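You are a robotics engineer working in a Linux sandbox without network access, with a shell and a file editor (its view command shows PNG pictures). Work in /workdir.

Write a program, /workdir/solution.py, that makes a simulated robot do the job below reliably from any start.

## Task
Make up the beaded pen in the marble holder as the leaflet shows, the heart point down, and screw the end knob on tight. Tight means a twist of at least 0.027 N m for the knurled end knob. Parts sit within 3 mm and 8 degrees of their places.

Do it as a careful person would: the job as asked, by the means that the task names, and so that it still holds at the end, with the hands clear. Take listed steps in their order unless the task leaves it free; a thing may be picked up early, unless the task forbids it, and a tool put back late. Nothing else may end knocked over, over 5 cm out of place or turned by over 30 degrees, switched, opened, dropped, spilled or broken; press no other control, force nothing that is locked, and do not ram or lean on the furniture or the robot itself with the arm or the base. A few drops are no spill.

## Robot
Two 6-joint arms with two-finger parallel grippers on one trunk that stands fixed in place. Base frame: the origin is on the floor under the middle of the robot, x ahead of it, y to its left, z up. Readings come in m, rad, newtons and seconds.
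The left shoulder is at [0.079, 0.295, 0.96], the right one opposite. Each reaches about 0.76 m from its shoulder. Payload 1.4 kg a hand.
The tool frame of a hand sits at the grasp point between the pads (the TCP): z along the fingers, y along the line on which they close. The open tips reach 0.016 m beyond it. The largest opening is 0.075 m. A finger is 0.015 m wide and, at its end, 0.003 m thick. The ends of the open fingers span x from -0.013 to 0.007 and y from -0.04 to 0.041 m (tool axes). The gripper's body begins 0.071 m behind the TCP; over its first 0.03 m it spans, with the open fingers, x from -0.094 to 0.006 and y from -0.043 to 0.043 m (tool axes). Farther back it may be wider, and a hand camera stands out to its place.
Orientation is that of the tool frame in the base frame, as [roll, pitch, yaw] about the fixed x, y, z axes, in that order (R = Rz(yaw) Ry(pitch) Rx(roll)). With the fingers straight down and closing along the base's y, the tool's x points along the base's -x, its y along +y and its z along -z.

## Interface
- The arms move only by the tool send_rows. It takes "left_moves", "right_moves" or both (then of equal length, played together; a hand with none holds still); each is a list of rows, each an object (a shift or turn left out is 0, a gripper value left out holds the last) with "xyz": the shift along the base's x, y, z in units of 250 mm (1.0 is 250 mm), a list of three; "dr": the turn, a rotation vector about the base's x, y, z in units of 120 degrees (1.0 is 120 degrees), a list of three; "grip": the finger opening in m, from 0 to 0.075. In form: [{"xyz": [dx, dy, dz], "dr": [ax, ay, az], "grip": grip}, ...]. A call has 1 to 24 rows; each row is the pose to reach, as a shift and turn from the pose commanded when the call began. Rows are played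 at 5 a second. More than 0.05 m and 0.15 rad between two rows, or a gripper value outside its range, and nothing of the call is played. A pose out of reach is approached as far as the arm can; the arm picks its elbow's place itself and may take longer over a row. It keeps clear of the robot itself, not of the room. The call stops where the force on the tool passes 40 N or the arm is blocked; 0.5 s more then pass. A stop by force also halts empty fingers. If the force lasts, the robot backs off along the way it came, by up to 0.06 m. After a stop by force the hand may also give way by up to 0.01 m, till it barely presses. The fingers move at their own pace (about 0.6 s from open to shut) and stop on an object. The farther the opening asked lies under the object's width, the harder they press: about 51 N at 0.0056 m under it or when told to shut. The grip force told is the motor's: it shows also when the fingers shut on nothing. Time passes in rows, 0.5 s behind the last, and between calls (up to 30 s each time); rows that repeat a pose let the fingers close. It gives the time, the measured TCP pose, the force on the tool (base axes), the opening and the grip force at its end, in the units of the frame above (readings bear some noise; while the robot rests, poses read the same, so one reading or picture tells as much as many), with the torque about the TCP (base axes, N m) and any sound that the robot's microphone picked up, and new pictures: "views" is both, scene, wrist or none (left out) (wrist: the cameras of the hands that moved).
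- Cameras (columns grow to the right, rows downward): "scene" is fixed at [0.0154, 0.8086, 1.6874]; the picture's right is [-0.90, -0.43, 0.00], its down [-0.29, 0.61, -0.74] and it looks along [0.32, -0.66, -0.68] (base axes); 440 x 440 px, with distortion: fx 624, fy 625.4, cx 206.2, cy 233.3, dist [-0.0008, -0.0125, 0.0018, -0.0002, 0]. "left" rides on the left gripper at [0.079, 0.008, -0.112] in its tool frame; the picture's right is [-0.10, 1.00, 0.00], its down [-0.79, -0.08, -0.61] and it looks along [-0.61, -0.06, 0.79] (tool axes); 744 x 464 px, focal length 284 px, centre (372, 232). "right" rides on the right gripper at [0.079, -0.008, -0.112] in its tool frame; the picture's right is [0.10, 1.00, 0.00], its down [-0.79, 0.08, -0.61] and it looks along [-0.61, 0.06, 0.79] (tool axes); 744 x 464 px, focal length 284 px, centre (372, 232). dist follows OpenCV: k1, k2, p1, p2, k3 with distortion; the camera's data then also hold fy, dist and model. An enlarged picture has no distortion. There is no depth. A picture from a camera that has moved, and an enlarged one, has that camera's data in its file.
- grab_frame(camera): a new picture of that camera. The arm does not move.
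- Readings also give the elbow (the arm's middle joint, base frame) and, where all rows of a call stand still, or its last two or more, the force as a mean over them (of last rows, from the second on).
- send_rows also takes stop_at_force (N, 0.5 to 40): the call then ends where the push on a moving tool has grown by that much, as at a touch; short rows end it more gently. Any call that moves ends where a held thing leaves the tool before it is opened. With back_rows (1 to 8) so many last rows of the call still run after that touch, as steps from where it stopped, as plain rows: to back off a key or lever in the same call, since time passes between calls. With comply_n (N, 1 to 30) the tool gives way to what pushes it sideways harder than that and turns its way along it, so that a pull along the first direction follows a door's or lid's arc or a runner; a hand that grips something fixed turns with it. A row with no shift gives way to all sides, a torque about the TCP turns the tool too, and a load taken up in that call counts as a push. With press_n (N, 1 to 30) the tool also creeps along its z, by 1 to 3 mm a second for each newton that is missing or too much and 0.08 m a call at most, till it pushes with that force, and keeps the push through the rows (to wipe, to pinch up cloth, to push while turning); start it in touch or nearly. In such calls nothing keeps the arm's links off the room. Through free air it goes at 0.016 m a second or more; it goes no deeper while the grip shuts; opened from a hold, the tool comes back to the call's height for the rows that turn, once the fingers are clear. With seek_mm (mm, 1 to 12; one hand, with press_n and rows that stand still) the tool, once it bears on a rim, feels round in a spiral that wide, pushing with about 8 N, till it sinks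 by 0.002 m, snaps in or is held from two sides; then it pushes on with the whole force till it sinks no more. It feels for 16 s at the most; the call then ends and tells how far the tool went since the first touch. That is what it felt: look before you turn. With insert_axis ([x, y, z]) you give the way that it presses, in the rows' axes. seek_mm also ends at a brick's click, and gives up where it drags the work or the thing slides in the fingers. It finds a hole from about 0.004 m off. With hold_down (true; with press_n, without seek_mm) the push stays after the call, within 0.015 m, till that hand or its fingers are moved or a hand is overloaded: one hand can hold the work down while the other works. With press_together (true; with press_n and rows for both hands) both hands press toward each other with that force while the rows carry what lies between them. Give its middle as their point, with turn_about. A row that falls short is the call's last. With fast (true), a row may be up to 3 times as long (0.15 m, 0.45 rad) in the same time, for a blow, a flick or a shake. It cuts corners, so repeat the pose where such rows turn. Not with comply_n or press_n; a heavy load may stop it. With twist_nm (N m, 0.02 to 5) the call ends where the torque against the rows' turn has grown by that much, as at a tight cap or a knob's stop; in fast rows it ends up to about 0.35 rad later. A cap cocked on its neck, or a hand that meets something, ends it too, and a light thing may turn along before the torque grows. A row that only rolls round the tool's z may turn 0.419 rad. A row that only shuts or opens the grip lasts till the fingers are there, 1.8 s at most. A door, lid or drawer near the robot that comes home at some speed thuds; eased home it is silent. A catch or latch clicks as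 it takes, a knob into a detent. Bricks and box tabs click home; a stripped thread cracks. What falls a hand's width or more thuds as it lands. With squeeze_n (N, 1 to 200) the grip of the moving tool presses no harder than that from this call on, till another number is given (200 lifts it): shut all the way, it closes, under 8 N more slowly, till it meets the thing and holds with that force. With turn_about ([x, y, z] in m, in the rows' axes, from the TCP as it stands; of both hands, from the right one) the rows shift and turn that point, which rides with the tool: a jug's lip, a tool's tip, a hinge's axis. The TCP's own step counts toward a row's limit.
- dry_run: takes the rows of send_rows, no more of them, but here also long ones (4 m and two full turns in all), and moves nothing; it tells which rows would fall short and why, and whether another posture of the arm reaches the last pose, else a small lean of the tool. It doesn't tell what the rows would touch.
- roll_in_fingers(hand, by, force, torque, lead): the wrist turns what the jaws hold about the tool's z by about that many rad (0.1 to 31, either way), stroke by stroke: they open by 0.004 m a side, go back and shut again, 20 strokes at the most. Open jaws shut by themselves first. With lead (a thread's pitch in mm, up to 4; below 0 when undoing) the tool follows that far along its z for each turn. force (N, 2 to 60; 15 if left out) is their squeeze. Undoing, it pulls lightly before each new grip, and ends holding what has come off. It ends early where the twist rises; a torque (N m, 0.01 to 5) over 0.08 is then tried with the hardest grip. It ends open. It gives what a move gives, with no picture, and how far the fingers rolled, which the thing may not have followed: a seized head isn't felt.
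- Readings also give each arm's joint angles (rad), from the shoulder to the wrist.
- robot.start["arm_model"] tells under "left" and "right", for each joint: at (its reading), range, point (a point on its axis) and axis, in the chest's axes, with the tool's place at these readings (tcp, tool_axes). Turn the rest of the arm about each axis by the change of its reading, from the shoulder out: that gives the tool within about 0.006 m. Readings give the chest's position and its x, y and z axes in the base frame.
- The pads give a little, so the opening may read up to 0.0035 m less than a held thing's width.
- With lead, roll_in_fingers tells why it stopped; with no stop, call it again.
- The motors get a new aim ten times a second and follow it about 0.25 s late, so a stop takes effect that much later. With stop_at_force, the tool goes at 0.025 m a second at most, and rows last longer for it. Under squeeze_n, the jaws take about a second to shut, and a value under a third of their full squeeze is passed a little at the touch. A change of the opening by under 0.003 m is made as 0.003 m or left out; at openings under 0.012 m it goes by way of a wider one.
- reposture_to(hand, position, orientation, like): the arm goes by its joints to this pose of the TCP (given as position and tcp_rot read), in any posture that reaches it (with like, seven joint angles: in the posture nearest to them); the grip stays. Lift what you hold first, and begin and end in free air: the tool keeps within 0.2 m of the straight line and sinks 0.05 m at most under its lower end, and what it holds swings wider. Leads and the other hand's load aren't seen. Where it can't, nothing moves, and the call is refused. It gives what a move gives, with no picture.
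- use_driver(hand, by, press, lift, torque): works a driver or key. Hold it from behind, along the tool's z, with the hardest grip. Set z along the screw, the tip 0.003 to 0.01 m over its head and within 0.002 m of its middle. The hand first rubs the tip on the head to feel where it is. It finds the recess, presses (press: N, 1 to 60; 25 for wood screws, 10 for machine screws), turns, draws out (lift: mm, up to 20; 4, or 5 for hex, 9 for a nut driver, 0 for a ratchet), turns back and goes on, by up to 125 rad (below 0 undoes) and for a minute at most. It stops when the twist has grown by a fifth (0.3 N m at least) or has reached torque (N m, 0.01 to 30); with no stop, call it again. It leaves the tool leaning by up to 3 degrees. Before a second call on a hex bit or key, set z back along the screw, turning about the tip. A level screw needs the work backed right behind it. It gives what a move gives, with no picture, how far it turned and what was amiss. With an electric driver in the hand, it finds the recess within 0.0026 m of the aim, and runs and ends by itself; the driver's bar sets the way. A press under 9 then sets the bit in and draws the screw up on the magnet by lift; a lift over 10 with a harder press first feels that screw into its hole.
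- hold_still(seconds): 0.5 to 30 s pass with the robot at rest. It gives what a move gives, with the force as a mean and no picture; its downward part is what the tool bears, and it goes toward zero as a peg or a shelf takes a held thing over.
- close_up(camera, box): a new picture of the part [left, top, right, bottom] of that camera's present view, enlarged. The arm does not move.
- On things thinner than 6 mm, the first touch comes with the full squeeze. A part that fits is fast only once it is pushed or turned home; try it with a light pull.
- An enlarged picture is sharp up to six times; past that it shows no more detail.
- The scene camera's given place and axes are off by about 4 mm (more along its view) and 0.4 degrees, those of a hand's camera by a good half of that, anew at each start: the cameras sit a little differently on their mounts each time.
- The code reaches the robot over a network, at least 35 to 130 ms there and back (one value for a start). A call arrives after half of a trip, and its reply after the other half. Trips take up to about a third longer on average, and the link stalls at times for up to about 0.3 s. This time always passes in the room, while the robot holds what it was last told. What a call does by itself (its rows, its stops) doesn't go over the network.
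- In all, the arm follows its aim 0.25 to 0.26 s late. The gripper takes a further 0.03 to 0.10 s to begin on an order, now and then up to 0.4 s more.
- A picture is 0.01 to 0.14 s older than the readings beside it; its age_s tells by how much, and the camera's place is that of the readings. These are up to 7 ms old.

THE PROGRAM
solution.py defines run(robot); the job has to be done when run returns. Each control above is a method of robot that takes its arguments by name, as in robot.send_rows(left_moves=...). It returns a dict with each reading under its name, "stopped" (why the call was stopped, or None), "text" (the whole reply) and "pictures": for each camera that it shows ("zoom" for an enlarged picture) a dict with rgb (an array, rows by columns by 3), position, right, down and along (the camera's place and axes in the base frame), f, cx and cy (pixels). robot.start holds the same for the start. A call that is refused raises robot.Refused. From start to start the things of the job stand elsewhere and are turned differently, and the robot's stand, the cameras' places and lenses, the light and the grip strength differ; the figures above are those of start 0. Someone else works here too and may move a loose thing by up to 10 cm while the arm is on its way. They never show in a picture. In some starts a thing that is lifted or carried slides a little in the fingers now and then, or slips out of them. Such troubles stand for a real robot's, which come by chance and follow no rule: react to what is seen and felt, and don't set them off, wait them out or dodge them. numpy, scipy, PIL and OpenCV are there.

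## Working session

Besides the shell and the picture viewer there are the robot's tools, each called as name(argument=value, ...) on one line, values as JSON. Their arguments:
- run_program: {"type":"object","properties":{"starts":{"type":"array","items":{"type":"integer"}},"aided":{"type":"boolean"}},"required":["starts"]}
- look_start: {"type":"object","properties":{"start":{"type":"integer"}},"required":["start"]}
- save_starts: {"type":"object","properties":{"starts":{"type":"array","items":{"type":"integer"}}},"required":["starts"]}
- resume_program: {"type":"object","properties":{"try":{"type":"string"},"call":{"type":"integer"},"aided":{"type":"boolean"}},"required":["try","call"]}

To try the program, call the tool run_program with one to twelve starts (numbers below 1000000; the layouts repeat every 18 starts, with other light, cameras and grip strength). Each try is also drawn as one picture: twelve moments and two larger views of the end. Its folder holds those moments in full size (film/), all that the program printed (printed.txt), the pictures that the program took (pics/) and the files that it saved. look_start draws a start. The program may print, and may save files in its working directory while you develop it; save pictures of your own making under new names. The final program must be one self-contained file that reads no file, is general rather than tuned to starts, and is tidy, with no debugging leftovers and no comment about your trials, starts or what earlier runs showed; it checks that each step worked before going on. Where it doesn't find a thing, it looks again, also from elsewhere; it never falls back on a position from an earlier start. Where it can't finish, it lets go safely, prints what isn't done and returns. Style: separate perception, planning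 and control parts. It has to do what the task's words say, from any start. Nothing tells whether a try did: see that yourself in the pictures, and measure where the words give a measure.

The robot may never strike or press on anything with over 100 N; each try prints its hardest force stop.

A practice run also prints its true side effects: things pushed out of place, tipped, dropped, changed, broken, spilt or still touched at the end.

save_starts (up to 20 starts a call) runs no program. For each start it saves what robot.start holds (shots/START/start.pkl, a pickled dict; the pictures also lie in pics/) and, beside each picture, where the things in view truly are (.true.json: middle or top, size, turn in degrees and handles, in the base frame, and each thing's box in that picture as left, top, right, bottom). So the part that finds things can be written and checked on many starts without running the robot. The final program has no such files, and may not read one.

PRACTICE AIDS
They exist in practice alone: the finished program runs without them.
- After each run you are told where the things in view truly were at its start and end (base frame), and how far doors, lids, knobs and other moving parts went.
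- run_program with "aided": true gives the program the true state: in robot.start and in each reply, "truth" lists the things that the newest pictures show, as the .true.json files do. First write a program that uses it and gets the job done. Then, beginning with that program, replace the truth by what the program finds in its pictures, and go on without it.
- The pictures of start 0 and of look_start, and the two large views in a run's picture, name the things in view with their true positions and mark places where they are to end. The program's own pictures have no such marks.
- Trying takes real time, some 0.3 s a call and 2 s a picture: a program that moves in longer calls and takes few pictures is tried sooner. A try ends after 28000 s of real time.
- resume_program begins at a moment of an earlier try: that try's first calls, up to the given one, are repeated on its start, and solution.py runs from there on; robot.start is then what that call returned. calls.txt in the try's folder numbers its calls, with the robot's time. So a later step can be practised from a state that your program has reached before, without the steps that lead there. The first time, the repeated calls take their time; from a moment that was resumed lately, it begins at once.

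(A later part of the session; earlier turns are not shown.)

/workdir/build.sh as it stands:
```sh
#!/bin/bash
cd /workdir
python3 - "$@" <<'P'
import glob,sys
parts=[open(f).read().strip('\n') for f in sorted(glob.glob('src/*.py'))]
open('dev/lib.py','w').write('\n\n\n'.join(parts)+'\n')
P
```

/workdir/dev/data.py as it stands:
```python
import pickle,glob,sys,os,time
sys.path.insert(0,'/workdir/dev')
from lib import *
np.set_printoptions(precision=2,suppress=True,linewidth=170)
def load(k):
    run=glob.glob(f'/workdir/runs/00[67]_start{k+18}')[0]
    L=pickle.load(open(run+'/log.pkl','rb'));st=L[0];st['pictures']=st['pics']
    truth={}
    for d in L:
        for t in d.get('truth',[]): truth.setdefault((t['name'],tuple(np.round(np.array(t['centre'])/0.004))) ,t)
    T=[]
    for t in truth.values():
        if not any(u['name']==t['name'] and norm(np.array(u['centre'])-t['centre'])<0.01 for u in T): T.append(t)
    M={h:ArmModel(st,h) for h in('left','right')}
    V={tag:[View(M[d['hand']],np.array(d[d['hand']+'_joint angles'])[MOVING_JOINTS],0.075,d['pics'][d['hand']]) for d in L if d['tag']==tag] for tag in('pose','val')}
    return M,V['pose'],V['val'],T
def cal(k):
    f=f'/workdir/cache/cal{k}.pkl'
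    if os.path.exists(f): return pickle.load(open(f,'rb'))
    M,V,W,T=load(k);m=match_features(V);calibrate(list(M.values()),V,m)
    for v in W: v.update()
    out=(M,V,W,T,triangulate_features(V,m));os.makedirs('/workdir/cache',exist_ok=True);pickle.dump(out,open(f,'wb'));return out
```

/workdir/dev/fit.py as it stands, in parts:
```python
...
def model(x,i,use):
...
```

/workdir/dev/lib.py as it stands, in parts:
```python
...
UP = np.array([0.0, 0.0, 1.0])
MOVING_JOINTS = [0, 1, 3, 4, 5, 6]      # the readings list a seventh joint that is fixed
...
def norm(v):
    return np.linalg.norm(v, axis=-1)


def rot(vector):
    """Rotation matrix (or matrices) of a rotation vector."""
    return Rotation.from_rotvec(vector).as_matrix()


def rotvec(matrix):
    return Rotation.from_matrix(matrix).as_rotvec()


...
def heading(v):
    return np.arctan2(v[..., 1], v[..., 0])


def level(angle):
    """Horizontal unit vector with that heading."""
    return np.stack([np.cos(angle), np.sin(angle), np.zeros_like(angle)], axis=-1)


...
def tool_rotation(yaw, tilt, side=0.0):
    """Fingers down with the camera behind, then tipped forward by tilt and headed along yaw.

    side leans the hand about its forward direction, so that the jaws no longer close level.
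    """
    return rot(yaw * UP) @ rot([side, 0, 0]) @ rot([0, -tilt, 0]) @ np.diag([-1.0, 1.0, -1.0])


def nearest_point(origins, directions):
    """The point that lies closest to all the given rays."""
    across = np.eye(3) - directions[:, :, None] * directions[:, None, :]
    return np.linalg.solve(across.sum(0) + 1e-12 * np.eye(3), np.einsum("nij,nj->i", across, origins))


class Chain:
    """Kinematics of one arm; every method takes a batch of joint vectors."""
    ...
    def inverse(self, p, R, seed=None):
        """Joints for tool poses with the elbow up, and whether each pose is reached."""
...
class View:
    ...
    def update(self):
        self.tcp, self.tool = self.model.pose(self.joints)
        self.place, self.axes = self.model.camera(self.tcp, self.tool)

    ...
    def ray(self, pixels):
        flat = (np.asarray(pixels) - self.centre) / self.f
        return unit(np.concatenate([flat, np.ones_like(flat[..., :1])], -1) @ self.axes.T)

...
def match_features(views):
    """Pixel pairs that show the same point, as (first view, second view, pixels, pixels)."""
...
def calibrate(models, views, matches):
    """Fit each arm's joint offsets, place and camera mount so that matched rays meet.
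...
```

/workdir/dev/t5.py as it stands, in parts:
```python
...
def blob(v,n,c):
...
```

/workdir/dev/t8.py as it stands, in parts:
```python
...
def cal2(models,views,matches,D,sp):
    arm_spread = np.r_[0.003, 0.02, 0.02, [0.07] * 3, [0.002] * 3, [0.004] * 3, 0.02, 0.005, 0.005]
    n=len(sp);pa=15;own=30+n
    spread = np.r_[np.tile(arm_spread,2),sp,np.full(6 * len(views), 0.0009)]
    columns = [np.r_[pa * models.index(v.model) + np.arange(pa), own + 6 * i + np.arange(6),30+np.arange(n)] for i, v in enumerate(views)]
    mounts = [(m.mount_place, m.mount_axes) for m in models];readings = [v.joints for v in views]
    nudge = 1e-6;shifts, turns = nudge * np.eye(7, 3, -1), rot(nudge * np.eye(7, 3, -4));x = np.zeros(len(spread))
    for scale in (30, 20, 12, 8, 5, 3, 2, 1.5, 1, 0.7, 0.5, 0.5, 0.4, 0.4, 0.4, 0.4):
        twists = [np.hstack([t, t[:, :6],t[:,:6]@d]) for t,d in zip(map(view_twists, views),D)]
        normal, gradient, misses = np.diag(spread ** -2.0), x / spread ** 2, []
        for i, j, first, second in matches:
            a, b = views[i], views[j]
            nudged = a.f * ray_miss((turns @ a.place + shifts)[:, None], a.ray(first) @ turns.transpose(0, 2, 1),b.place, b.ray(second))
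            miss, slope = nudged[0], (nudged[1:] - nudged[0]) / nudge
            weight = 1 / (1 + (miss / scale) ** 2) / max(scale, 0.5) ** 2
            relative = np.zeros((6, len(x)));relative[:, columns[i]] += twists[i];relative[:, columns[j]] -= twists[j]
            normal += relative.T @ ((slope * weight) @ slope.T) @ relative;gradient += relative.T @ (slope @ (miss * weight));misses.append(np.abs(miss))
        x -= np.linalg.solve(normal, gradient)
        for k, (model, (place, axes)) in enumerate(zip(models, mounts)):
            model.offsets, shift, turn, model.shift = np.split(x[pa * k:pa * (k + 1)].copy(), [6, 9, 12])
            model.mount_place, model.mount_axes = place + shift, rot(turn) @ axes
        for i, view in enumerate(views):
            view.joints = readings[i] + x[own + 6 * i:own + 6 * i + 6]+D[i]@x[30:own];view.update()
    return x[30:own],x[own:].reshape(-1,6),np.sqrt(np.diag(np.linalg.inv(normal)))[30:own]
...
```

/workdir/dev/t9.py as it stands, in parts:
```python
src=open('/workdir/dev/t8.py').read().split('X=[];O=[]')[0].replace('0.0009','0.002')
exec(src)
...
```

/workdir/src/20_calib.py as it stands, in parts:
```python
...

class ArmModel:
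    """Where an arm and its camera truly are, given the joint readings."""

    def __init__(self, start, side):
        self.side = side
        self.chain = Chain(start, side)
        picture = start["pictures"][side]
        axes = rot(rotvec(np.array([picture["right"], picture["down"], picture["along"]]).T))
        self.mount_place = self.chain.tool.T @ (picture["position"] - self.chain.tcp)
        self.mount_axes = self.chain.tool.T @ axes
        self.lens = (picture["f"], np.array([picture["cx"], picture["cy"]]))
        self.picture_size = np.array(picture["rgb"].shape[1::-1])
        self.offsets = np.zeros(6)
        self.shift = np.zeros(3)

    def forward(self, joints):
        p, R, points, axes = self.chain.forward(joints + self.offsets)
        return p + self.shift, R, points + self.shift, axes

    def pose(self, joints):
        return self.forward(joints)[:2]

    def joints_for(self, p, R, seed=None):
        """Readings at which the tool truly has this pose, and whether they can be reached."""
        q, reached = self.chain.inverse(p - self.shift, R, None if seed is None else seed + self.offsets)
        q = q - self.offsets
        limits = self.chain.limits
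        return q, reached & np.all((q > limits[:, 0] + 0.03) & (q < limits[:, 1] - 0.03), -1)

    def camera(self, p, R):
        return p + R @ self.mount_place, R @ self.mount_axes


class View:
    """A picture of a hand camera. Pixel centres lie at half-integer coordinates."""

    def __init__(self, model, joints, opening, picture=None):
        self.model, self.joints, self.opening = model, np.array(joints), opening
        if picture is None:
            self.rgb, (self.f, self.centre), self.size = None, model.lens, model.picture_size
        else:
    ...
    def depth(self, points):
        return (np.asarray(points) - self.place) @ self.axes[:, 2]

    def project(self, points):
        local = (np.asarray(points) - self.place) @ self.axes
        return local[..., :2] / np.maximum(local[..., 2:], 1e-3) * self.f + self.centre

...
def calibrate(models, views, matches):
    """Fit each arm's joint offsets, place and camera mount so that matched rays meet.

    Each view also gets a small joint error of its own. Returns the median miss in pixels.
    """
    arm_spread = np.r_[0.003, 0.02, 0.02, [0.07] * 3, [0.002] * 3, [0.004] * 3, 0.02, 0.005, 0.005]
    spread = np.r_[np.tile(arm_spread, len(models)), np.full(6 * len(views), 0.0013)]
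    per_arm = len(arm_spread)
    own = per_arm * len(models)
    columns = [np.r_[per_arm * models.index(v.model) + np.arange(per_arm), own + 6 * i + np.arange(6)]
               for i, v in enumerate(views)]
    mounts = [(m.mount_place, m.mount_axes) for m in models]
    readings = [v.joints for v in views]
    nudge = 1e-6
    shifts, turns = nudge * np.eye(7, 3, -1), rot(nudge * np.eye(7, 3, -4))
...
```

```bash
cd /workdir; python3 - <<'P'
import re
s=open('src/20_calib.py').read()
old=s[s.index('class ArmModel:'):s.index('    def camera(self, p, R):')]
new='''class ArmModel:
    """Where an arm and its camera truly are, given the joint readings."""

    MASSES = np.array([0.0, 0.0, 1.1, 0.95, 0.4, 0.7])          # kg, lumped at the joints
    SOFTNESS = np.array([0.0, 0.5, 0.0, 7.5, 6.5, 0.0]) * 1e-3  # rad per N m behind the motors

    def __init__(self, start, side):
        self.side = side
        self.chain = Chain(start, side)
        picture = start["pictures"][side]
        axes = rot(rotvec(np.array([picture["right"], picture["down"], picture["along"]]).T))
        self.mount_place = self.chain.tool.T @ (picture["position"] - self.chain.tcp)
        self.mount_axes = self.chain.tool.T @ axes
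        self.lens = (picture["f"], np.array([picture["cx"], picture["cy"]]))
        self.picture_size = np.array(picture["rgb"].shape[1::-1])
        self.offsets = np.zeros(6)
        self.shift = np.zeros(3)

    def errors(self, joints):
        """How far the joints stand from their readings: fixed offsets, and sag under the arm's weight."""
        _, R, points, axes = self.chain.forward(joints)
        centres = points.copy()
        centres[..., 5, :] += 0.04 * R[..., 2]
        levers = np.triu(np.tile(self.MASSES, (6, 1)))
        moments = levers @ centres - levers.sum(1)[:, None] * points
        return self.offsets + self.SOFTNESS * np.sum(axes * np.cross(moments, -9.8 * UP), -1)

    def forward(self, joints):
        p, R, points, axes = self.chain.forward(joints + self.errors(joints))
        return p + self.shift, R, points + self.shift, axes

    def pose(self, joints):
        return self.forward(joints)[:2]

    def joints_for(self, p, R, seed=None):
        """Readings at which the tool truly has this pose, and whether they can be reached."""
        q, reached = self.chain.inverse(p - self.shift, R, None if seed is None else seed + self.offsets)
        q = q - self.errors(q - self.offsets)
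        limits = self.chain.limits
        return q, reached & np.all((q > limits[:, 0] + 0.03) & (q < limits[:, 1] - 0.03), -1)

'''
s=s.replace(old,new).replace('np.full(6 * len(views), 0.0013)','np.full(6 * len(views), 0.0009)')
open('src/20_calib.py','w').write(s)
P
cat > src/50_control.py <<'E'
# =============================================================================
# Control
# =============================================================================

ROW_SHIFT, ROW_TURN, ROWS_PER_CALL = 0.25, np.radians(120), 24
FULL_OPENING = 0.075


class Arm:
    """Moves one arm to true poses, making up for the friction and the play in its joints."""

    FRICTION = np.array([3.0, 12.0, 9.0, 5.0, 6.0, 6.5]) * 1e-3     # rad by which a joint trails its aim
    PLAY = np.array([2.5, 0.5, 0.0, 0.5, 1.8, 0.7]) * 1e-3          # rad by which a link trails its motor

    def __init__(self, robot, side):
        self.robot, self.side = robot, side
        self.model = ArmModel(robot.start, side)
        self.joints = self.model.chain.rest.copy()
        self.read(robot.start)
        self.aim = self.motors.copy()
        self.droop = np.zeros(6)        # aim less reading, apart from friction
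        self.partner = None

    def read(self, reply):
        """Take in the readings; the tool's pose refines the coarsely given joint angles."""
        q = np.array(reply[self.side + "_joint angles"])[MOVING_JOINTS]
        p, R, jacobian = self.model.chain.jacobian(q)
        turned = Rotation.from_euler("xyz", reply[self.side + "_tcp_rot"]).as_matrix()
        slopes = np.vstack([np.eye(6), 6 * jacobian[:3], jacobian[3:]])
        misses = np.r_[np.zeros(6), 6 * (reply[self.side + "_position"] - p), rotvec(turned @ R.T)]
        self.motors = q + np.linalg.lstsq(slopes, misses, rcond=None)[0]
        self.joints = np.clip(self.joints, self.motors - self.PLAY, self.motors + self.PLAY)
        self.opening = reply[self.side + "_grip_width"]
        self.reply = reply

    def take_reply(self, reply):
        self.read(reply)
        self.partner.read(reply)

    @property
    def pose(self):
        return self.model.pose(self.joints)

    def send(self, aims, grip=None, **options):
        """Play joint aims, one a row. Returns why the robot stopped, or None."""
        chain = self.model.chain
        for first in range(0, len(aims), ROWS_PER_CALL):
            batch = np.array(aims[first:first + ROWS_PER_CALL])
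            from_p, from_R = chain.pose(self.aim)
            rows = [{"xyz": ((p - from_p) / ROW_SHIFT).tolist(), "dr": (rotvec(R @ from_R.T) / ROW_TURN).tolist()}
                    for p, R in zip(*chain.pose(batch))]
            if grip is not None:
                rows[0]["grip"] = float(grip)
            self.take_reply(self.robot.send_rows(**{self.side + "_moves": rows}, **options))
            self.aim = batch[-1]
            if self.reply["stopped"]:
                self.aim = self.motors.copy()
                return self.reply["stopped"]
        return None

    def follow(self, path, free=True, **options):
        """Run through joint vectors, leading each joint by its friction, and come to rest without strain.

        A move through free air also teaches how much the arm droops here.
        """
        path = np.array(path)
        lead, leads, at = np.zeros(6), [], self.joints
        for q in path:
            moving = np.abs(q - at) > 0.0008
            lead, at = np.where(moving, np.sign(q - at), lead), np.where(moving, q, at)
            leads.append(lead)
        aims = list(path + self.droop + np.array(leads) * (self.FRICTION + self.PLAY))
        strain = lead * self.FRICTION
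        before = self.motors
        stopped = self.send(aims + [aims[-1], aims[-1], aims[-1] - 0.7 * strain], **options)
        if free and not stopped:
            measured = self.aim - 0.3 * strain - self.motors
            self.droop += np.where(np.abs(self.motors - before) > 0.001, 1.0, 0.5) * (measured - self.droop)
        return stopped

    def steps_to(self, target, step=0.035, turn=0.11):
        """Joint vectors on the straight way to a joint target, easing in and out."""
        p, R = self.model.pose(np.linspace(self.joints, target, 12))
        length = norm(np.diff(p, axis=0)).max() * 11
        angle = norm(rotvec(R[1:] @ np.swapaxes(R[:-1], 1, 2))).max() * 11
        count = int(np.ceil(max(length / step, angle / turn, 1e-3)))
        shares = np.r_[0.4, np.ones(count - 1), 0.45, 0.15] if count > 2 else np.ones(count)
        return self.joints + (np.cumsum(shares) / shares.sum())[:, None] * (target - self.joints)

    def line_to(self, p, R, step=0.02, turn=0.08):
        """Joint vectors that carry the tool straight to a pose."""
        at, turned = self.pose
        swing = rotvec(R @ turned.T)
        count = int(np.ceil(max(norm(p - at) / step, norm(swing) / turn, 1e-3)))
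        shares = np.arange(1, count + 1)[:, None] / count
        return self.model.joints_for(at + shares * (p - at), rot(shares * swing) @ turned, self.joints)[0]

    def move(self, p, R, step=0.02, **options):
        return self.follow(self.line_to(p, R, step), **options)

    def settle(self, p, R, tolerance=0.0007, tries=4):
        """Correct a small miss in free air."""
        for _ in range(tries):
            at, turned = self.pose
            if norm(at - p) < tolerance and norm(rotvec(turned @ R.T)) < 0.015:
                break
            self.move(p, R)

    def grip(self, opening, squeeze=None, rows=4):
        options = {} if squeeze is None else {"squeeze_n": squeeze}
        self.send([self.aim] * rows, grip=opening, **options)

    def look(self):
        """A whole picture of the hand's camera."""
        return View(self.model, self.joints, self.opening, self.robot.grab_frame(camera=self.side)["pictures"][self.side])

    def zoom(self, points, margin=0.0):
        """An enlarged picture that takes in the given points, with a margin in metres around them."""
        whole = View(self.model, self.joints, self.opening)
        points = np.atleast_2d(points)
        pixels = whole.project(points)
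        extent = np.ptp(pixels, axis=0) + 2 * margin * whole.f / max(whole.depth(points).min(), 0.05)
        size = whole.size * np.clip(np.max(extent / whole.size), 1 / 6, 1)
        corner = np.clip((pixels.min(0) + pixels.max(0) - size) / 2, 0, whole.size - size)
        box = np.round(np.r_[corner, corner + size]).astype(int).tolist()
        return View(self.model, self.joints, self.opening, self.robot.close_up(camera=self.side, box=box)["pictures"]["zoom"])
E
./build.sh
python3 - <<'P'
import pickle,numpy as np
L=pickle.load(open('/workdir/runs/005_start1/log.pkl','rb'))
for d in L:
    if 'box' in d: print(d['box'],list(d.keys())[:8],{k:v for k,v in d['pics']['zoom'].items() if k!='rgb'},d['pics']['zoom']['rgb'].shape, d['text'][:200]); break
P
```

```text
(190, 100, 560, 330) ['stopped', 'text', '2.01 times; it has an f, cx and cy of its own', 'truth', 'tag', 'cam', 'box', 'pics'] {'position': array([ 0.3206, -0.2111,  0.9532]), 'right': array([-0.9788,  0.197 , -0.0564]), 'down': array([-0.0118,  0.2204,  0.9753]), 'along': array([ 0.2046,  0.9553, -0.2134]), 'f': 571.7, 'cx': 366.0, 'cy': 266.2, 'age_s': 0.032} (464, 744, 3) 2.01 times; it has an f, cx and cy of its own
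```

```bash
cd /workdir; cat > dev/harness.py <<'E'
import sys,os,pickle,time
sys.path.insert(0,'/workdir/dev')
from lib import *
import lib
np.set_printoptions(precision=1,suppress=True,linewidth=170)
REAL=[None];TRUTH={};COUNT=[0]
class Proxy:
    def __getattr__(s,n):
        if n.startswith('__'): raise AttributeError(n)
        a=getattr(REAL[0],n)
        if not callable(a): return a
        def f(**k):
            r=a(**k);COUNT[0]+=1;note(r)
            return r
        return f
def note(r):
    T=r.get('truth')
    if T:
        names={t['name'] for t in T}
        for n in names: TRUTH[n]=[t for t in T if t['name']==n]
def attach(robot):
    REAL[0]=robot;note(robot.start);return Proxy()
def checkpoint(name,state):
    pickle.dump((state,TRUTH,COUNT[0]),open(name+'.pkl','wb'));print('checkpoint',name,'call',COUNT[0])
def restore(path):
    state,T,n=pickle.load(open(path,'rb'));TRUTH.update(T);COUNT[0]=n;return state
def save(v,name):
    cv2.imwrite(name+'.png',np.rot90(v.rgb,2)[...,::-1]);pickle.dump((v,dict(TRUTH)),open(name+'.view','wb'))
def sheet(files,out='/workdir/a.png',cols=2,scale=1.0):
    ims=[cv2.imread(f) if isinstance(f,str) else f for f in files]
    ims=[cv2.resize(i,(int(744*scale),int(464*scale)),interpolation=cv2.INTER_AREA) for i in ims]
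    for i,f in zip(ims,files):
        if isinstance(f,str): cv2.putText(i,os.path.basename(f)[:-4],(4,14),0,0.5,(0,255,255))
    while len(ims)%cols: ims.append(ims[0]*0)
    cv2.imwrite(out,np.vstack([np.hstack(ims[i:i+cols]) for i in range(0,len(ims),cols)]))
E
cat > dev/sheet.py <<'E'
import sys,glob
from harness import sheet
cols=int(sys.argv[1]);scale=float(sys.argv[2]);sheet(sys.argv[3:],cols=cols,scale=scale)
E
cat > solution.py <<'E'
import sys
sys.path.insert(0,'/workdir/dev')
from harness import *
from t5 import blob
D=np.radians
POSES=[(0.28,0.36,1.02,10,5,0),(0.39,0.34,0.95,-45,25,0),(0.36,0.24,1.04,35,15,-15),(0.27,0.18,0.94,-10,25,20),(0.39,0.12,0.93,30,20,0),
(0.36,0.06,1.03,-60,0,-10),(0.30,0.0,0.96,0,5,0),(0.38,-0.05,0.98,-30,30,15)]
def jump(a,p,R):
    q,ok=a.model.joints_for(np.array(p),R);assert ok,(p,q)
    a.follow(a.steps_to(q));at,T=a.pose
    print('jump miss',(at-p)*1000,rotvec(T@R.T)*1000)
def run(robot):
    r=attach(robot);L,Rt=Arm(r,'left'),Arm(r,'right');L.partner,Rt.partner=Rt,L
    jump(Rt,[0.24,-0.4,1.0],tool_rotation(0,0));V=[]
    for a,sg in((L,1),(Rt,-1)):
        for x,y,z,yaw,tilt,side in POSES:
            jump(a,[x,y*sg,z],tool_rotation(D(yaw*sg),D(tilt))@rot([D(side*sg),0,0]));V.append(a.look())
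        jump(a,[0.24,0.4*sg,1.0],tool_rotation(0,0))
    print('calib',calibrate([L.model,Rt.model],V,match_features(V)))
    off=[]
    for n in('green bead','purple bead'):
        c=np.array(TRUTH[n][0]['centre']);o=[(v,blob(v,n,c)) for v in V];o=[a for a in o if a[1] is not None]
        off.append(nearest_point(np.array([v.place for v,_ in o]),np.array([v.ray(u) for v,u in o]))-c)
    print(np.array(off)*1000);off=np.mean(off,0)
    checkpoint('survey',(L,Rt,off,V))
    for n in('marble pen holder','pen barrel','purple bead','gold spacer','heart bead','knurled end knob'):
        t=TRUTH[n][0];c=np.array(t['centre'])+off;print(t)
        a=L if c[1]>-0.05 else Rt
        if n[0]=='m': c[2]+=0.022
        yaw=heading(c-a.model.chain.points[0])
        for k,(tilt,h,back) in enumerate([(30,0.03,0.0),(0,0.06,0.06)]):
            p=c+h*UP-back*level(yaw);R=tool_rotation(yaw,D(tilt))
            if not a.model.joints_for(p,R)[1]: p=p-0.04*level(yaw)
            jump(a,p+0.08*UP-0.03*level(yaw),tool_rotation(yaw,D(30)));a.move(p,R)
            print('miss',(a.pose[0]-p)*1000);a.settle(p,R);print('miss',(a.pose[0]-p)*1000,a.droop*1000)
            save(a.zoom(c,0.06 if n[:3]=='pen' else 0.01),n.split()[0]+str(k))
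        jump(a,p+0.1*UP-0.05*level(yaw),tool_rotation(yaw,D(30)))
        if a is Rt: jump(Rt,[0.24,-0.4,1.0],tool_rotation(0,0))
E
```

```text
(no output)
```

run_program(starts=[3], aided=true)

```text
start 3: the program crashed; ended at 10 s after 5 calls; force stops 0; side effects: none; picture: runs/008_start3/film.png
truly, at the start (base frame, m): marble pen holder middle [0.486, 0.095, 0.762], turned 9.0 degrees; pen barrel middle [0.421, 0.284, 0.761], turned 95.0 degrees; purple bead middle [0.57, -0.102, 0.747], turned 118.0 degrees; gold spacer middle [0.469, 0.174, 0.744], turned -113.0 degrees; heart bead middle [0.574, 0.023, 0.75], turned 65.0 degrees; gold spacer middle [0.398, 0.009, 0.744], turned 2.0 degrees; green bead middle [0.365, 0.039, 0.747], turned -165.0 degrees; knurled end knob middle [0.497, 0.216, 0.748], turned 128.0 degrees; washi dispenser middle [0.487, -0.22, 0.78], turned -90.0 degrees; bead board middle [0.485, -0.06, 0.748], turned -90.0 degrees; pen rest middle [0.419, 0.313, 0.75], turned -85.0 degrees
truly, at the end (base frame, m): marble pen holder middle [0.486, 0.095, 0.762], turned 9.0 degrees; pen barrel middle [0.421, 0.284, 0.761], turned 95.0 degrees; purple bead middle [0.57, -0.102, 0.747], turned 118.0 degrees; gold spacer middle [0.469, 0.174, 0.744], turned -113.0 degrees; heart bead middle [0.574, 0.023, 0.75], turned 65.0 degrees; gold spacer middle [0.398, 0.009, 0.744], turned 2.0 degrees; green bead middle [0.365, 0.039, 0.747], turned -165.0 degrees; knurled end knob middle [0.497, 0.216, 0.748], turned 128.0 degrees; pen rest middle [0.419, 0.313, 0.75], turned -85.0 degrees; green washi roll middle [0.454, -0.578, 0.767], turned 0.0 degrees; roll rest middle [0.455, -0.55, 0.745], turned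 -90.0 degrees; washi dispenser middle [0.487, -0.22, 0.78], turned -90.0 degrees; pink washi roll middle [0.544, -0.523, 0.767], turned 0.0 degrees; leaflet middle [0.704, 0.09, 0.883], turned -90.0 degrees; roll rest middle [0.545, -0.55, 0.745], turned -90.0 degrees; wooden spindle middle [0.499, -0.669, 0.76], turned 0.0 degrees
jump miss [-0.56  0.04  0.75] [-1.35  0.64  2.7 ]
jump miss [-0.28  0.55  0.74] [-1.12 -2.57  1.84]
jump miss [-1.92 -0.78 -2.98] [ 3.04 16.25 -0.89]
Traceback (most recent call last):
  File "solution.py", line 17, in run
    jump(a,[x,y*sg,z],tool_rotation(D(yaw*sg),D(tilt))@rot([D(side*sg),0,0]));V.append(a.look())
    ~~~~^^^^^^^^^^^^^^^^^^^^^^^^^^^^^^^^^^^^^^^^^^^^^^^^^^^^^^^^^^^^^^^^^^^^^
  File "solution.py", line 9, in jump
    q,ok=a.model.joints_for(np.array(p),R);assert ok,(p,q)
                                                  ^^
AssertionError: ([0.36, 0.24, 1.04], array([0.28, 0.3 , 1.23, 1.65, 1.94, 0.94]))
```

```bash
cd /workdir; python3 - <<'P'
import sys
sys.path.insert(0,'dev')
from data import *
D=np.radians
M,V,W,T=load(3)
POSES=[(0.28,0.36,1.02,10,5,0),(0.39,0.34,0.95,-45,25,0),(0.38,0.24,1.02,35,25,-15),(0.28,0.18,0.94,-10,22,20),(0.39,0.12,0.93,30,20,0),
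(0.37,0.06,1.02,-60,5,-10),(0.30,0.0,0.96,0,5,0),(0.38,-0.05,0.98,-30,30,15),(0.24,0.4,1.0,0,0,0)]
for x,y,z,yaw,tilt,side in POSES:
    print([M[h].joints_for(np.array([x,y*sg,z]),tool_rotation(D(yaw*sg),D(tilt))@rot([D(side*sg),0,0])) for h,sg in(('left',1),('right',-1))])
P
sed -i 's/(0.36,0.24,1.04,35,15,-15),(0.27,0.18,0.94,-10,25,20)/(0.38,0.24,1.02,35,25,-15),(0.28,0.18,0.94,-10,22,20)/; s/(0.36,0.06,1.03,-60,0,-10)/(0.37,0.06,1.02,-60,5,-10)/' solution.py
```

```text
[(array([-0.26, -0.07,  1.72,  1.4 ,  1.56, -0.08]), np.True_), (array([-0.26, -0.07,  1.72,  1.4 ,  1.56, -0.08]), np.True_)]
[(array([-0.2 ,  0.09,  1.84,  0.95,  1.21, -0.94]), np.True_), (array([-0.2 ,  0.09,  1.84,  0.95,  1.21, -0.94]), np.True_)]
[(array([0.33, 0.26, 1.37, 1.47, 2.08, 0.99]), np.True_), (array([0.33, 0.26, 1.37, 1.47, 2.08, 0.99]), np.True_)]
[(array([ 0.28, -0.3 ,  2.28,  0.74,  1.26,  0.1 ]), np.True_), (array([ 0.28, -0.3 ,  2.28,  0.74,  1.26,  0.1 ]), np.True_)]
[(array([0.54, 0.32, 1.62, 1.01, 1.87, 1.03]), np.True_), (array([0.54, 0.33, 1.62, 1.01, 1.87, 1.03]), np.True_)]
[(array([ 0.75,  0.55,  0.95,  1.5 ,  1.71, -0.3 ]), np.True_), (array([ 0.75,  0.55,  0.94,  1.5 ,  1.71, -0.3 ]), np.True_)]
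[(array([0.84, 0.5 , 1.26, 1.32, 1.64, 0.84]), np.True_), (array([0.84, 0.5 , 1.26, 1.32, 1.64, 0.84]), np.True_)]
[(array([0.76, 0.43, 1.37, 0.77, 1.43, 0.21]), np.True_), (array([0.76, 0.43, 1.37, 0.77, 1.43, 0.21]), np.True_)]
[(array([-0.42, -0.1 ,  1.84,  1.4 ,  1.57, -0.42]), np.True_), (array([-0.42, -0.1 ,  1.84,  1.4 ,  1.57, -0.42]), np.True_)]
```

run_program(starts=[3], aided=true)

```text
start 3: the program ran to its end; ended at 222 s after 114 calls; force stops 0; side effects: none; picture: runs/009_start3/film.png
truly, at the start (base frame, m): marble pen holder middle [0.486, 0.095, 0.762], turned 9.0 degrees; pen barrel middle [0.421, 0.284, 0.761], turned 95.0 degrees; purple bead middle [0.57, -0.102, 0.747], turned 118.0 degrees; gold spacer middle [0.469, 0.174, 0.744], turned -113.0 degrees; heart bead middle [0.574, 0.023, 0.75], turned 65.0 degrees; gold spacer middle [0.398, 0.009, 0.744], turned 2.0 degrees; green bead middle [0.365, 0.039, 0.747], turned -165.0 degrees; knurled end knob middle [0.497, 0.216, 0.748], turned 128.0 degrees; washi dispenser middle [0.487, -0.22, 0.78], turned -90.0 degrees; bead board middle [0.485, -0.06, 0.748], turned -90.0 degrees; pen rest middle [0.419, 0.313, 0.75], turned -85.0 degrees
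truly, at the end (base frame, m): marble pen holder middle [0.486, 0.095, 0.762], turned 9.0 degrees; pen barrel middle [0.421, 0.284, 0.761], turned 95.0 degrees; purple bead middle [0.57, -0.102, 0.747], turned 118.0 degrees; gold spacer middle [0.469, 0.174, 0.744], turned -113.0 degrees; heart bead middle [0.574, 0.023, 0.75], turned 65.0 degrees; gold spacer middle [0.398, 0.009, 0.744], turned 2.0 degrees; green bead middle [0.365, 0.039, 0.747], turned -165.0 degrees; knurled end knob middle [0.497, 0.216, 0.748], turned 128.0 degrees; pen rest middle [0.419, 0.313, 0.75], turned -85.0 degrees; purple washi roll middle [0.454, -0.523, 0.767], turned 0.0 degrees; leaflet middle [0.704, 0.09, 0.883], turned -90.0 degrees; bead board middle [0.485, -0.06, 0.748], turned -90.0 degrees; green washi roll middle [0.454, -0.578, 0.767], turned 0.0 degrees; roll rest middle [0.455, -0.55, 0.745], turned -90.0 degrees; washi dispenser middle [0.487, -0.22, 0.78], turned -90.0 degrees; pink washi roll middle [0.544, -0.523, 0.767], turned 0.0 degrees
27  2.29] [-1.59 -3.99  7.46 -6.77  1.13 -0.73]
jump miss [-0.92  1.18 -0.79] [-3.22  4.45  5.41]
{'name': 'pen barrel', 'centre': [0.421, 0.284, 0.761], 'size': [0.01, 0.012, 0.158], 'yaw': 95.0, 'tilt': 90, 'foot_top_z': [0.756, 0.766]}
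jump miss [-0.03  0.34  1.29] [ 4.54 -4.79  1.37]
miss [-2.79 -0.38 -2.35]
miss [-0.37  0.34 -0.24] [-0.5  -0.   -1.89  0.32 -2.23  1.06]
jump miss [1.25 0.18 1.93] [ -0.24 -10.18   0.74]
miss [-2.21  0.19 -1.66]
miss [ 0.44  0.01 -0.38] [-1.01 -2.63 -0.09 -0.73 -0.6   1.26]
jump miss [-0.26  0.28  1.82] [-0.89 -2.93  5.5 ]
{'name': 'purple bead', 'centre': [0.57, -0.102, 0.747], 'size': [0.016, 0.016, 0.014], 'yaw': 118.0, 'tilt': 0, 'foot_top_z': [0.74, 0.754]}
jump miss [-0.7  -2.86 -0.47] [-4.07  3.45 -5.9 ]
miss [0.05 0.32 0.03]
miss [0.05 0.32 0.03] [ 0.37  1.34 -1.54 -7.56  0.25 -0.07]
jump miss [ 1.56  0.81 -1.26] [ 3.5  -1.64 -6.27]
miss [-0.29  0.85  1.68]
miss [-2.97 -1.3  -4.56] [  0.77  -0.82 -11.47   1.83  -2.69  -0.19]
jump miss [2.31 0.8  0.83] [-1.19 -2.54 -1.17]
jump miss [0.15 2.02 1.36] [  1.13 -13.36   5.09]
{'name': 'gold spacer', 'centre': [0.469, 0.174, 0.744], 'size': [0.014, 0.014, 0.008], 'yaw': -113.0, 'tilt': 0, 'foot_top_z': [0.74, 0.748]}
jump miss [-0.47  1.08 -1.8 ] [-1.39  3.74 -6.19]
miss [-3.78  1.32  6.84]
miss [-0.11  3.09  0.46] [ 24.89  36.46   0.85 -76.35  -4.77  18.74]
jump miss [ 11.24 -13.74  -5.34] [-28.94 -39.87  -7.11]
miss [-1.86 -0.35  0.7 ]
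miss [ 0.57  0.32 -0.2 ] [ 1.45  1.87 -3.76  1.08 -2.67  0.71]
jump miss [-0.85 -0.28  0.14] [-4.76  3.76 -1.99]
{'name': 'heart bead', 'centre': [0.574, 0.023, 0.75], 'size': [0.026, 0.011, 0.02], 'yaw': 65.0, 'tilt': 0, 'foot_top_z': [0.74, 0.76]}
jump miss [ 1.43 -1.5   1.56] [  1.45 -10.02   3.28]
miss [-1.33 -0.63 -0.29]
miss [-2.26  0.87 -2.94] [ 0.27  2.98 -4.9   2.08 -2.96 -0.96]
jump miss [-0.56  0.15 -1.28] [ 6.09  5.45 -4.96]
miss [-14.81   8.13   0.26]
miss [-2.89  1.44  5.83] [ 0.11  3.95  3.13 -4.32 -0.87  1.66]
jump miss [-0.73  1.27 -3.43] [1.65 5.16 2.36]
{'name': 'knurled end knob', 'centre': [0.497, 0.216, 0.748], 'size': [0.014, 0.014, 0.016], 'yaw': 128.0, 'tilt': 0, 'foot_top_z': [0.74, 0.756]}
jump miss [-0.26 -0.78  0.6 ] [-1.54  4.69  1.99]
miss [-0.76 -0.19  0.08]
miss [ 0.86 -0.32  0.88] [ 0.69  1.35 -4.65  1.08 -1.42  2.54]
jump miss [ 2.6  -0.14  1.37] [-2.3  -6.26  2.88]
miss [-2.29  0.03  0.62]
miss [ 0.3   0.29 -0.13] [ 3.74 -5.3  -0.33  0.95 -0.09  1.48]
jump miss [-0.83 -0.48  2.22] [-3.89 -1.41 -1.43]
```

```bash
cd /workdir; head -32 runs/009_start3/printed.txt; cd runs/009_start3; python3 ../../dev/sheet.py 3 0.85 marble0.png marble1.png pen0.png pen1.png purple0.png purple1.png gold0.png gold1.png heart0.png heart1.png knurled0.png knurled1.png
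```

```text
jump miss [-0.22 -0.06  0.7 ] [-1.04  1.33 -1.68]
jump miss [-0.5   0.29  0.42] [-1.62 -1.56  4.72]
jump miss [-1.34 -0.68 -2.3 ] [ 4.2  10.06 -1.11]
jump miss [ 1.67 -1.72 -0.2 ] [-10.9    5.25  -2.03]
jump miss [-1.31  1.65 -0.39] [ 6.5  -6.87  0.64]
jump miss [ 0.48 -0.52 -1.41] [-3.14  2.33  0.8 ]
jump miss [ 0.64 -0.24 -0.05] [ 3.89 -2.36  4.58]
jump miss [-0.6   1.07  0.25] [-0.24 -0.09 -4.6 ]
jump miss [-2.56  0.52 -1.35] [ 6.15  9.12 -2.95]
jump miss [1.95 0.75 0.02] [  7.41 -15.26   3.82]
jump miss [ 1.45 -0.74 -1.62] [ 2.26  2.6  -2.21]
jump miss [-0.71  0.79  1.6 ] [-0.95 -3.23  0.51]
jump miss [-0.52  0.05 -1.84] [2.74 3.67 2.58]
jump miss [-0.21  0.68  2.42] [-3.57 -3.45  2.34]
jump miss [ 0.54 -1.41 -2.39] [ 1.68  5.36 -7.31]
jump miss [ 1.31  0.33 -0.02] [ 0.59 -0.8   3.45]
jump miss [-1.19 -0.57 -0.79] [-4.2  2.3 -0.3]
jump miss [-0.68  1.31 -0.69] [-3.74  0.76  1.42]
jump miss [-0.63  1.02  0.  ] [ 0.75 -7.91  0.25]
calib 0.23920563127539002
[[-4.55  1.16 -1.73]
 [-3.35  1.25 -5.63]]
checkpoint survey call 35
{'name': 'marble pen holder', 'centre': [0.486, 0.095, 0.762], 'size': [0.08, 0.08, 0.044], 'yaw': 9.0, 'tilt': 0, 'foot_top_z': [0.74, 0.784]}
jump miss [-2.3   0.05 -2.54] [-1.11 16.41  0.8 ]
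miss [0.44 0.42 1.35]
miss [ 0.22 -0.22  0.48] [-1.3   1.42  1.52 -7.75  3.09  1.78]
jump miss [ 1.38 -0.13 -1.76] [-5.64 -5.43  6.71]
miss [-0.3   1.57  2.32]
miss [ 1.06 -0.27  2.29] [-1.59 -3.99  7.46 -6.77  1.13 -0.73]
jump miss [-0.92  1.18 -0.79] [-3.22  4.45  5.41]
{'name': 'pen barrel', 'centre': [0.421, 0.284, 0.761], 'size': [0.01, 0.012, 0.158], 'yaw': 95.0, 'tilt': 90, 'foot_top_z': [0.756, 0.766]}
```

View /workdir/a.png

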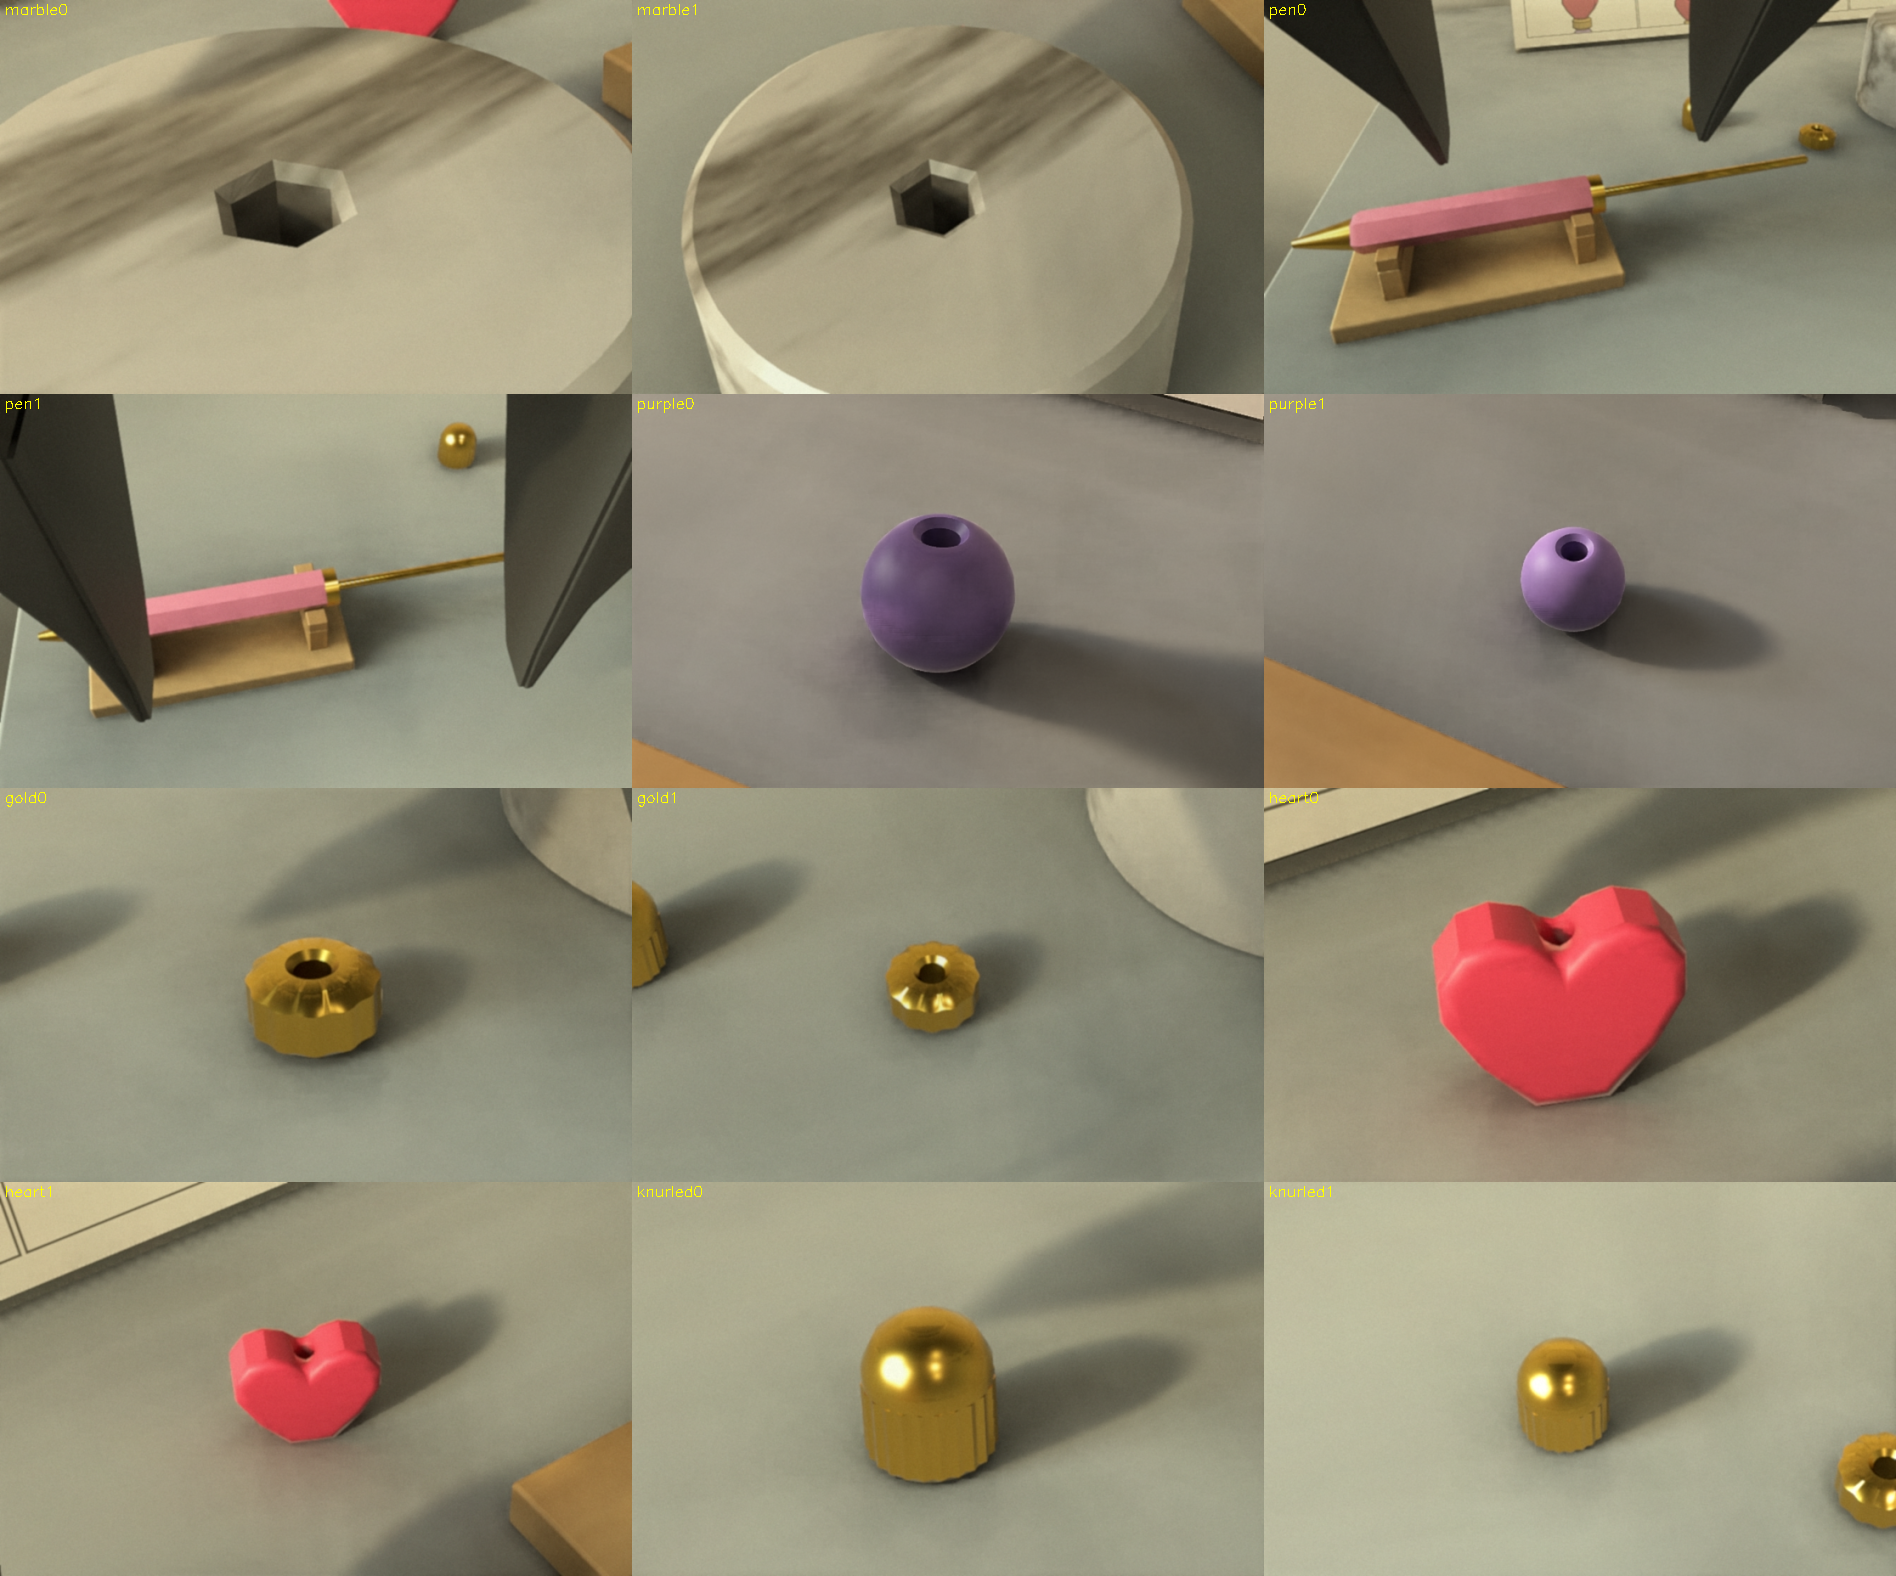

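```bash
cd /workdir; python3 - <<'P'
s=open('src/50_control.py').read()
s=s.replace('''class Arm:
    """Moves one arm to true poses, making up for the friction and the play in its joints."""

    FRICTION = np.array([3.0, 12.0, 9.0, 5.0, 6.0, 6.5]) * 1e-3     # rad by which a joint trails its aim
    PLAY = np.array([2.5, 0.5, 0.0, 0.5, 1.8, 0.7]) * 1e-3          # rad by which a link trails its motor
''','''class JointLag:
    """Running estimate of how far each joint trails its aim: a droop, and friction against the motion."""

    def __init__(self):
        self.state = np.column_stack([np.zeros(6), np.array([3.0, 10.0, 8.0, 4.5, 5.5, 6.0]) * 1e-3])
        self.doubt = np.array([np.diag([0.005, 0.3 * friction]) ** 2 for friction in self.friction])

    @property
    def droop(self):
        return self.state[:, 0]

    @property
    def friction(self):
        return self.state[:, 1]

    def learn(self, directions, lags, travel):
        """One Kalman step from a move through free air."""
        self.doubt += np.diag([0.0007 + 0.012 * min(travel, 0.6), 0.0002 + 0.003 * min(travel, 0.6)]) ** 2
        for j in np.flatnonzero(directions):
            slope = np.array([1.0, directions[j]])
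            gain = self.doubt[j] @ slope / (slope @ self.doubt[j] @ slope + 0.001 ** 2)
            self.state[j] += gain * np.clip(lags[j] - slope @ self.state[j], -0.015, 0.015)
            self.doubt[j] -= np.outer(gain, slope @ self.doubt[j])
        self.state[:] = np.clip(self.state, [-0.04, 0.001], [0.04, 0.025])


class Arm:
    """Moves one arm to true poses, making up for the friction and the play in its joints."""

    PLAY = np.array([2.5, 0.5, 0.0, 0.5, 1.8, 0.7]) * 1e-3      # rad by which a link trails its motor
''')
s=s.replace("        self.droop = np.zeros(6)        # aim less reading, apart from friction\n","        self.lag = JointLag()\n")
old=s[s.index("        aims = list(path + self.droop"):s.index("    def steps_to")]
new='''        aims = list(path + self.lag.droop + np.array(leads) * (self.lag.friction + self.PLAY))
        eased = aims[-1] - 0.7 * lead * self.lag.friction
        before = self.motors
        stopped = self.send(aims + [aims[-1], aims[-1], eased], **options)
        if free and not stopped:
            self.lag.learn(lead, aims[-1] - self.motors, np.abs(self.motors - before).max())
        return stopped

'''
s=s.replace(old,new)
open('src/50_control.py','w').write(s)
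P
./build.sh; cp solution.py dev/exp1.py
cat > solution.py <<'E'
import sys
sys.path.insert(0,'/workdir/dev')
from harness import *
D=np.radians
def jump(a,p,R):
    q,ok=a.model.joints_for(np.array(p),R);assert ok,(p,q)
    a.follow(a.steps_to(q))
def run(robot):
    attach(robot);L,Rt,off,V=restore('/workdir/runs/009_start3/survey.pkl')
    L.lag=JointLag();rng=np.random.default_rng(0);log=[];f=open('log.txt','w');np.set_printoptions(precision=1,suppress=True)
    for c,yaw,tilt in(([0.486,0.095,0.915],-25,30),([0.58,0.07,0.915],-23,45),([0.32,0.16,0.915],-25,20),([0.52,0.1,0.915],-70,40)):
        c=np.array(c);R=tool_rotation(D(yaw),D(tilt))
        jump(L,c+0.03*UP,R)
        for k in range(5):
            p=c+rng.normal(size=3)*0.002
            for i in range(5):
                q=L.model.joints_for(p,R,L.joints)[0];q0=L.joints;L.move(p,R)
                print((L.pose[0]-p)*1000,'ask',(q-q0)*1000,'got',(L.joints-q0)*1000,'fr',L.lag.friction*1000,file=f)
            print(file=f)
        for i in range(5):
            p=p-0.002*UP;L.move(p,R);print('down',(L.pose[0]-p)*1000,file=f)
        p=p-0.012*UP;L.move(p,R,step=0.003);print('down',(L.pose[0]-p)*1000,file=f)
E
```

```text
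(no output)
```

resume_program(try="009_start3", call=35)

```text
start 3: the program ran to its end; ended at 266 s after 128 calls; force stops 0; side effects: none; picture: runs/010_start3/film.png
truly, at the start (base frame, m): marble pen holder middle [0.486, 0.095, 0.762], turned 9.0 degrees; pen barrel middle [0.421, 0.284, 0.761], turned 95.0 degrees; purple bead middle [0.57, -0.102, 0.747], turned 118.0 degrees; gold spacer middle [0.469, 0.174, 0.744], turned -113.0 degrees; heart bead middle [0.574, 0.023, 0.75], turned 65.0 degrees; gold spacer middle [0.398, 0.009, 0.744], turned 2.0 degrees; green bead middle [0.365, 0.039, 0.747], turned -165.0 degrees; knurled end knob middle [0.497, 0.216, 0.748], turned 128.0 degrees; washi dispenser middle [0.487, -0.22, 0.78], turned -90.0 degrees; bead board middle [0.485, -0.06, 0.748], turned -90.0 degrees; pen rest middle [0.419, 0.313, 0.75], turned -85.0 degrees
truly, at the end (base frame, m): marble pen holder middle [0.486, 0.095, 0.762], turned 9.0 degrees; pen barrel middle [0.421, 0.284, 0.761], turned 95.0 degrees; purple bead middle [0.57, -0.102, 0.747], turned 118.0 degrees; gold spacer middle [0.469, 0.174, 0.744], turned -113.0 degrees; heart bead middle [0.574, 0.023, 0.75], turned 65.0 degrees; gold spacer middle [0.398, 0.009, 0.744], turned 2.0 degrees; green bead middle [0.365, 0.039, 0.747], turned -165.0 degrees; knurled end knob middle [0.497, 0.216, 0.748], turned 128.0 degrees; leaflet middle [0.704, 0.09, 0.883], turned -90.0 degrees; bead board middle [0.485, -0.06, 0.748], turned -90.0 degrees; pen rest middle [0.419, 0.313, 0.75], turned -85.0 degrees; washi dispenser middle [0.487, -0.22, 0.78], turned -90.0 degrees; green washi roll middle [0.454, -0.578, 0.767], turned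 0.0 degrees; roll rest middle [0.455, -0.55, 0.745], turned -90.0 degrees; pink washi roll middle [0.544, -0.523, 0.767], turned 0.0 degrees; roll rest middle [0.545, -0.55, 0.745], turned -90.0 degrees
```

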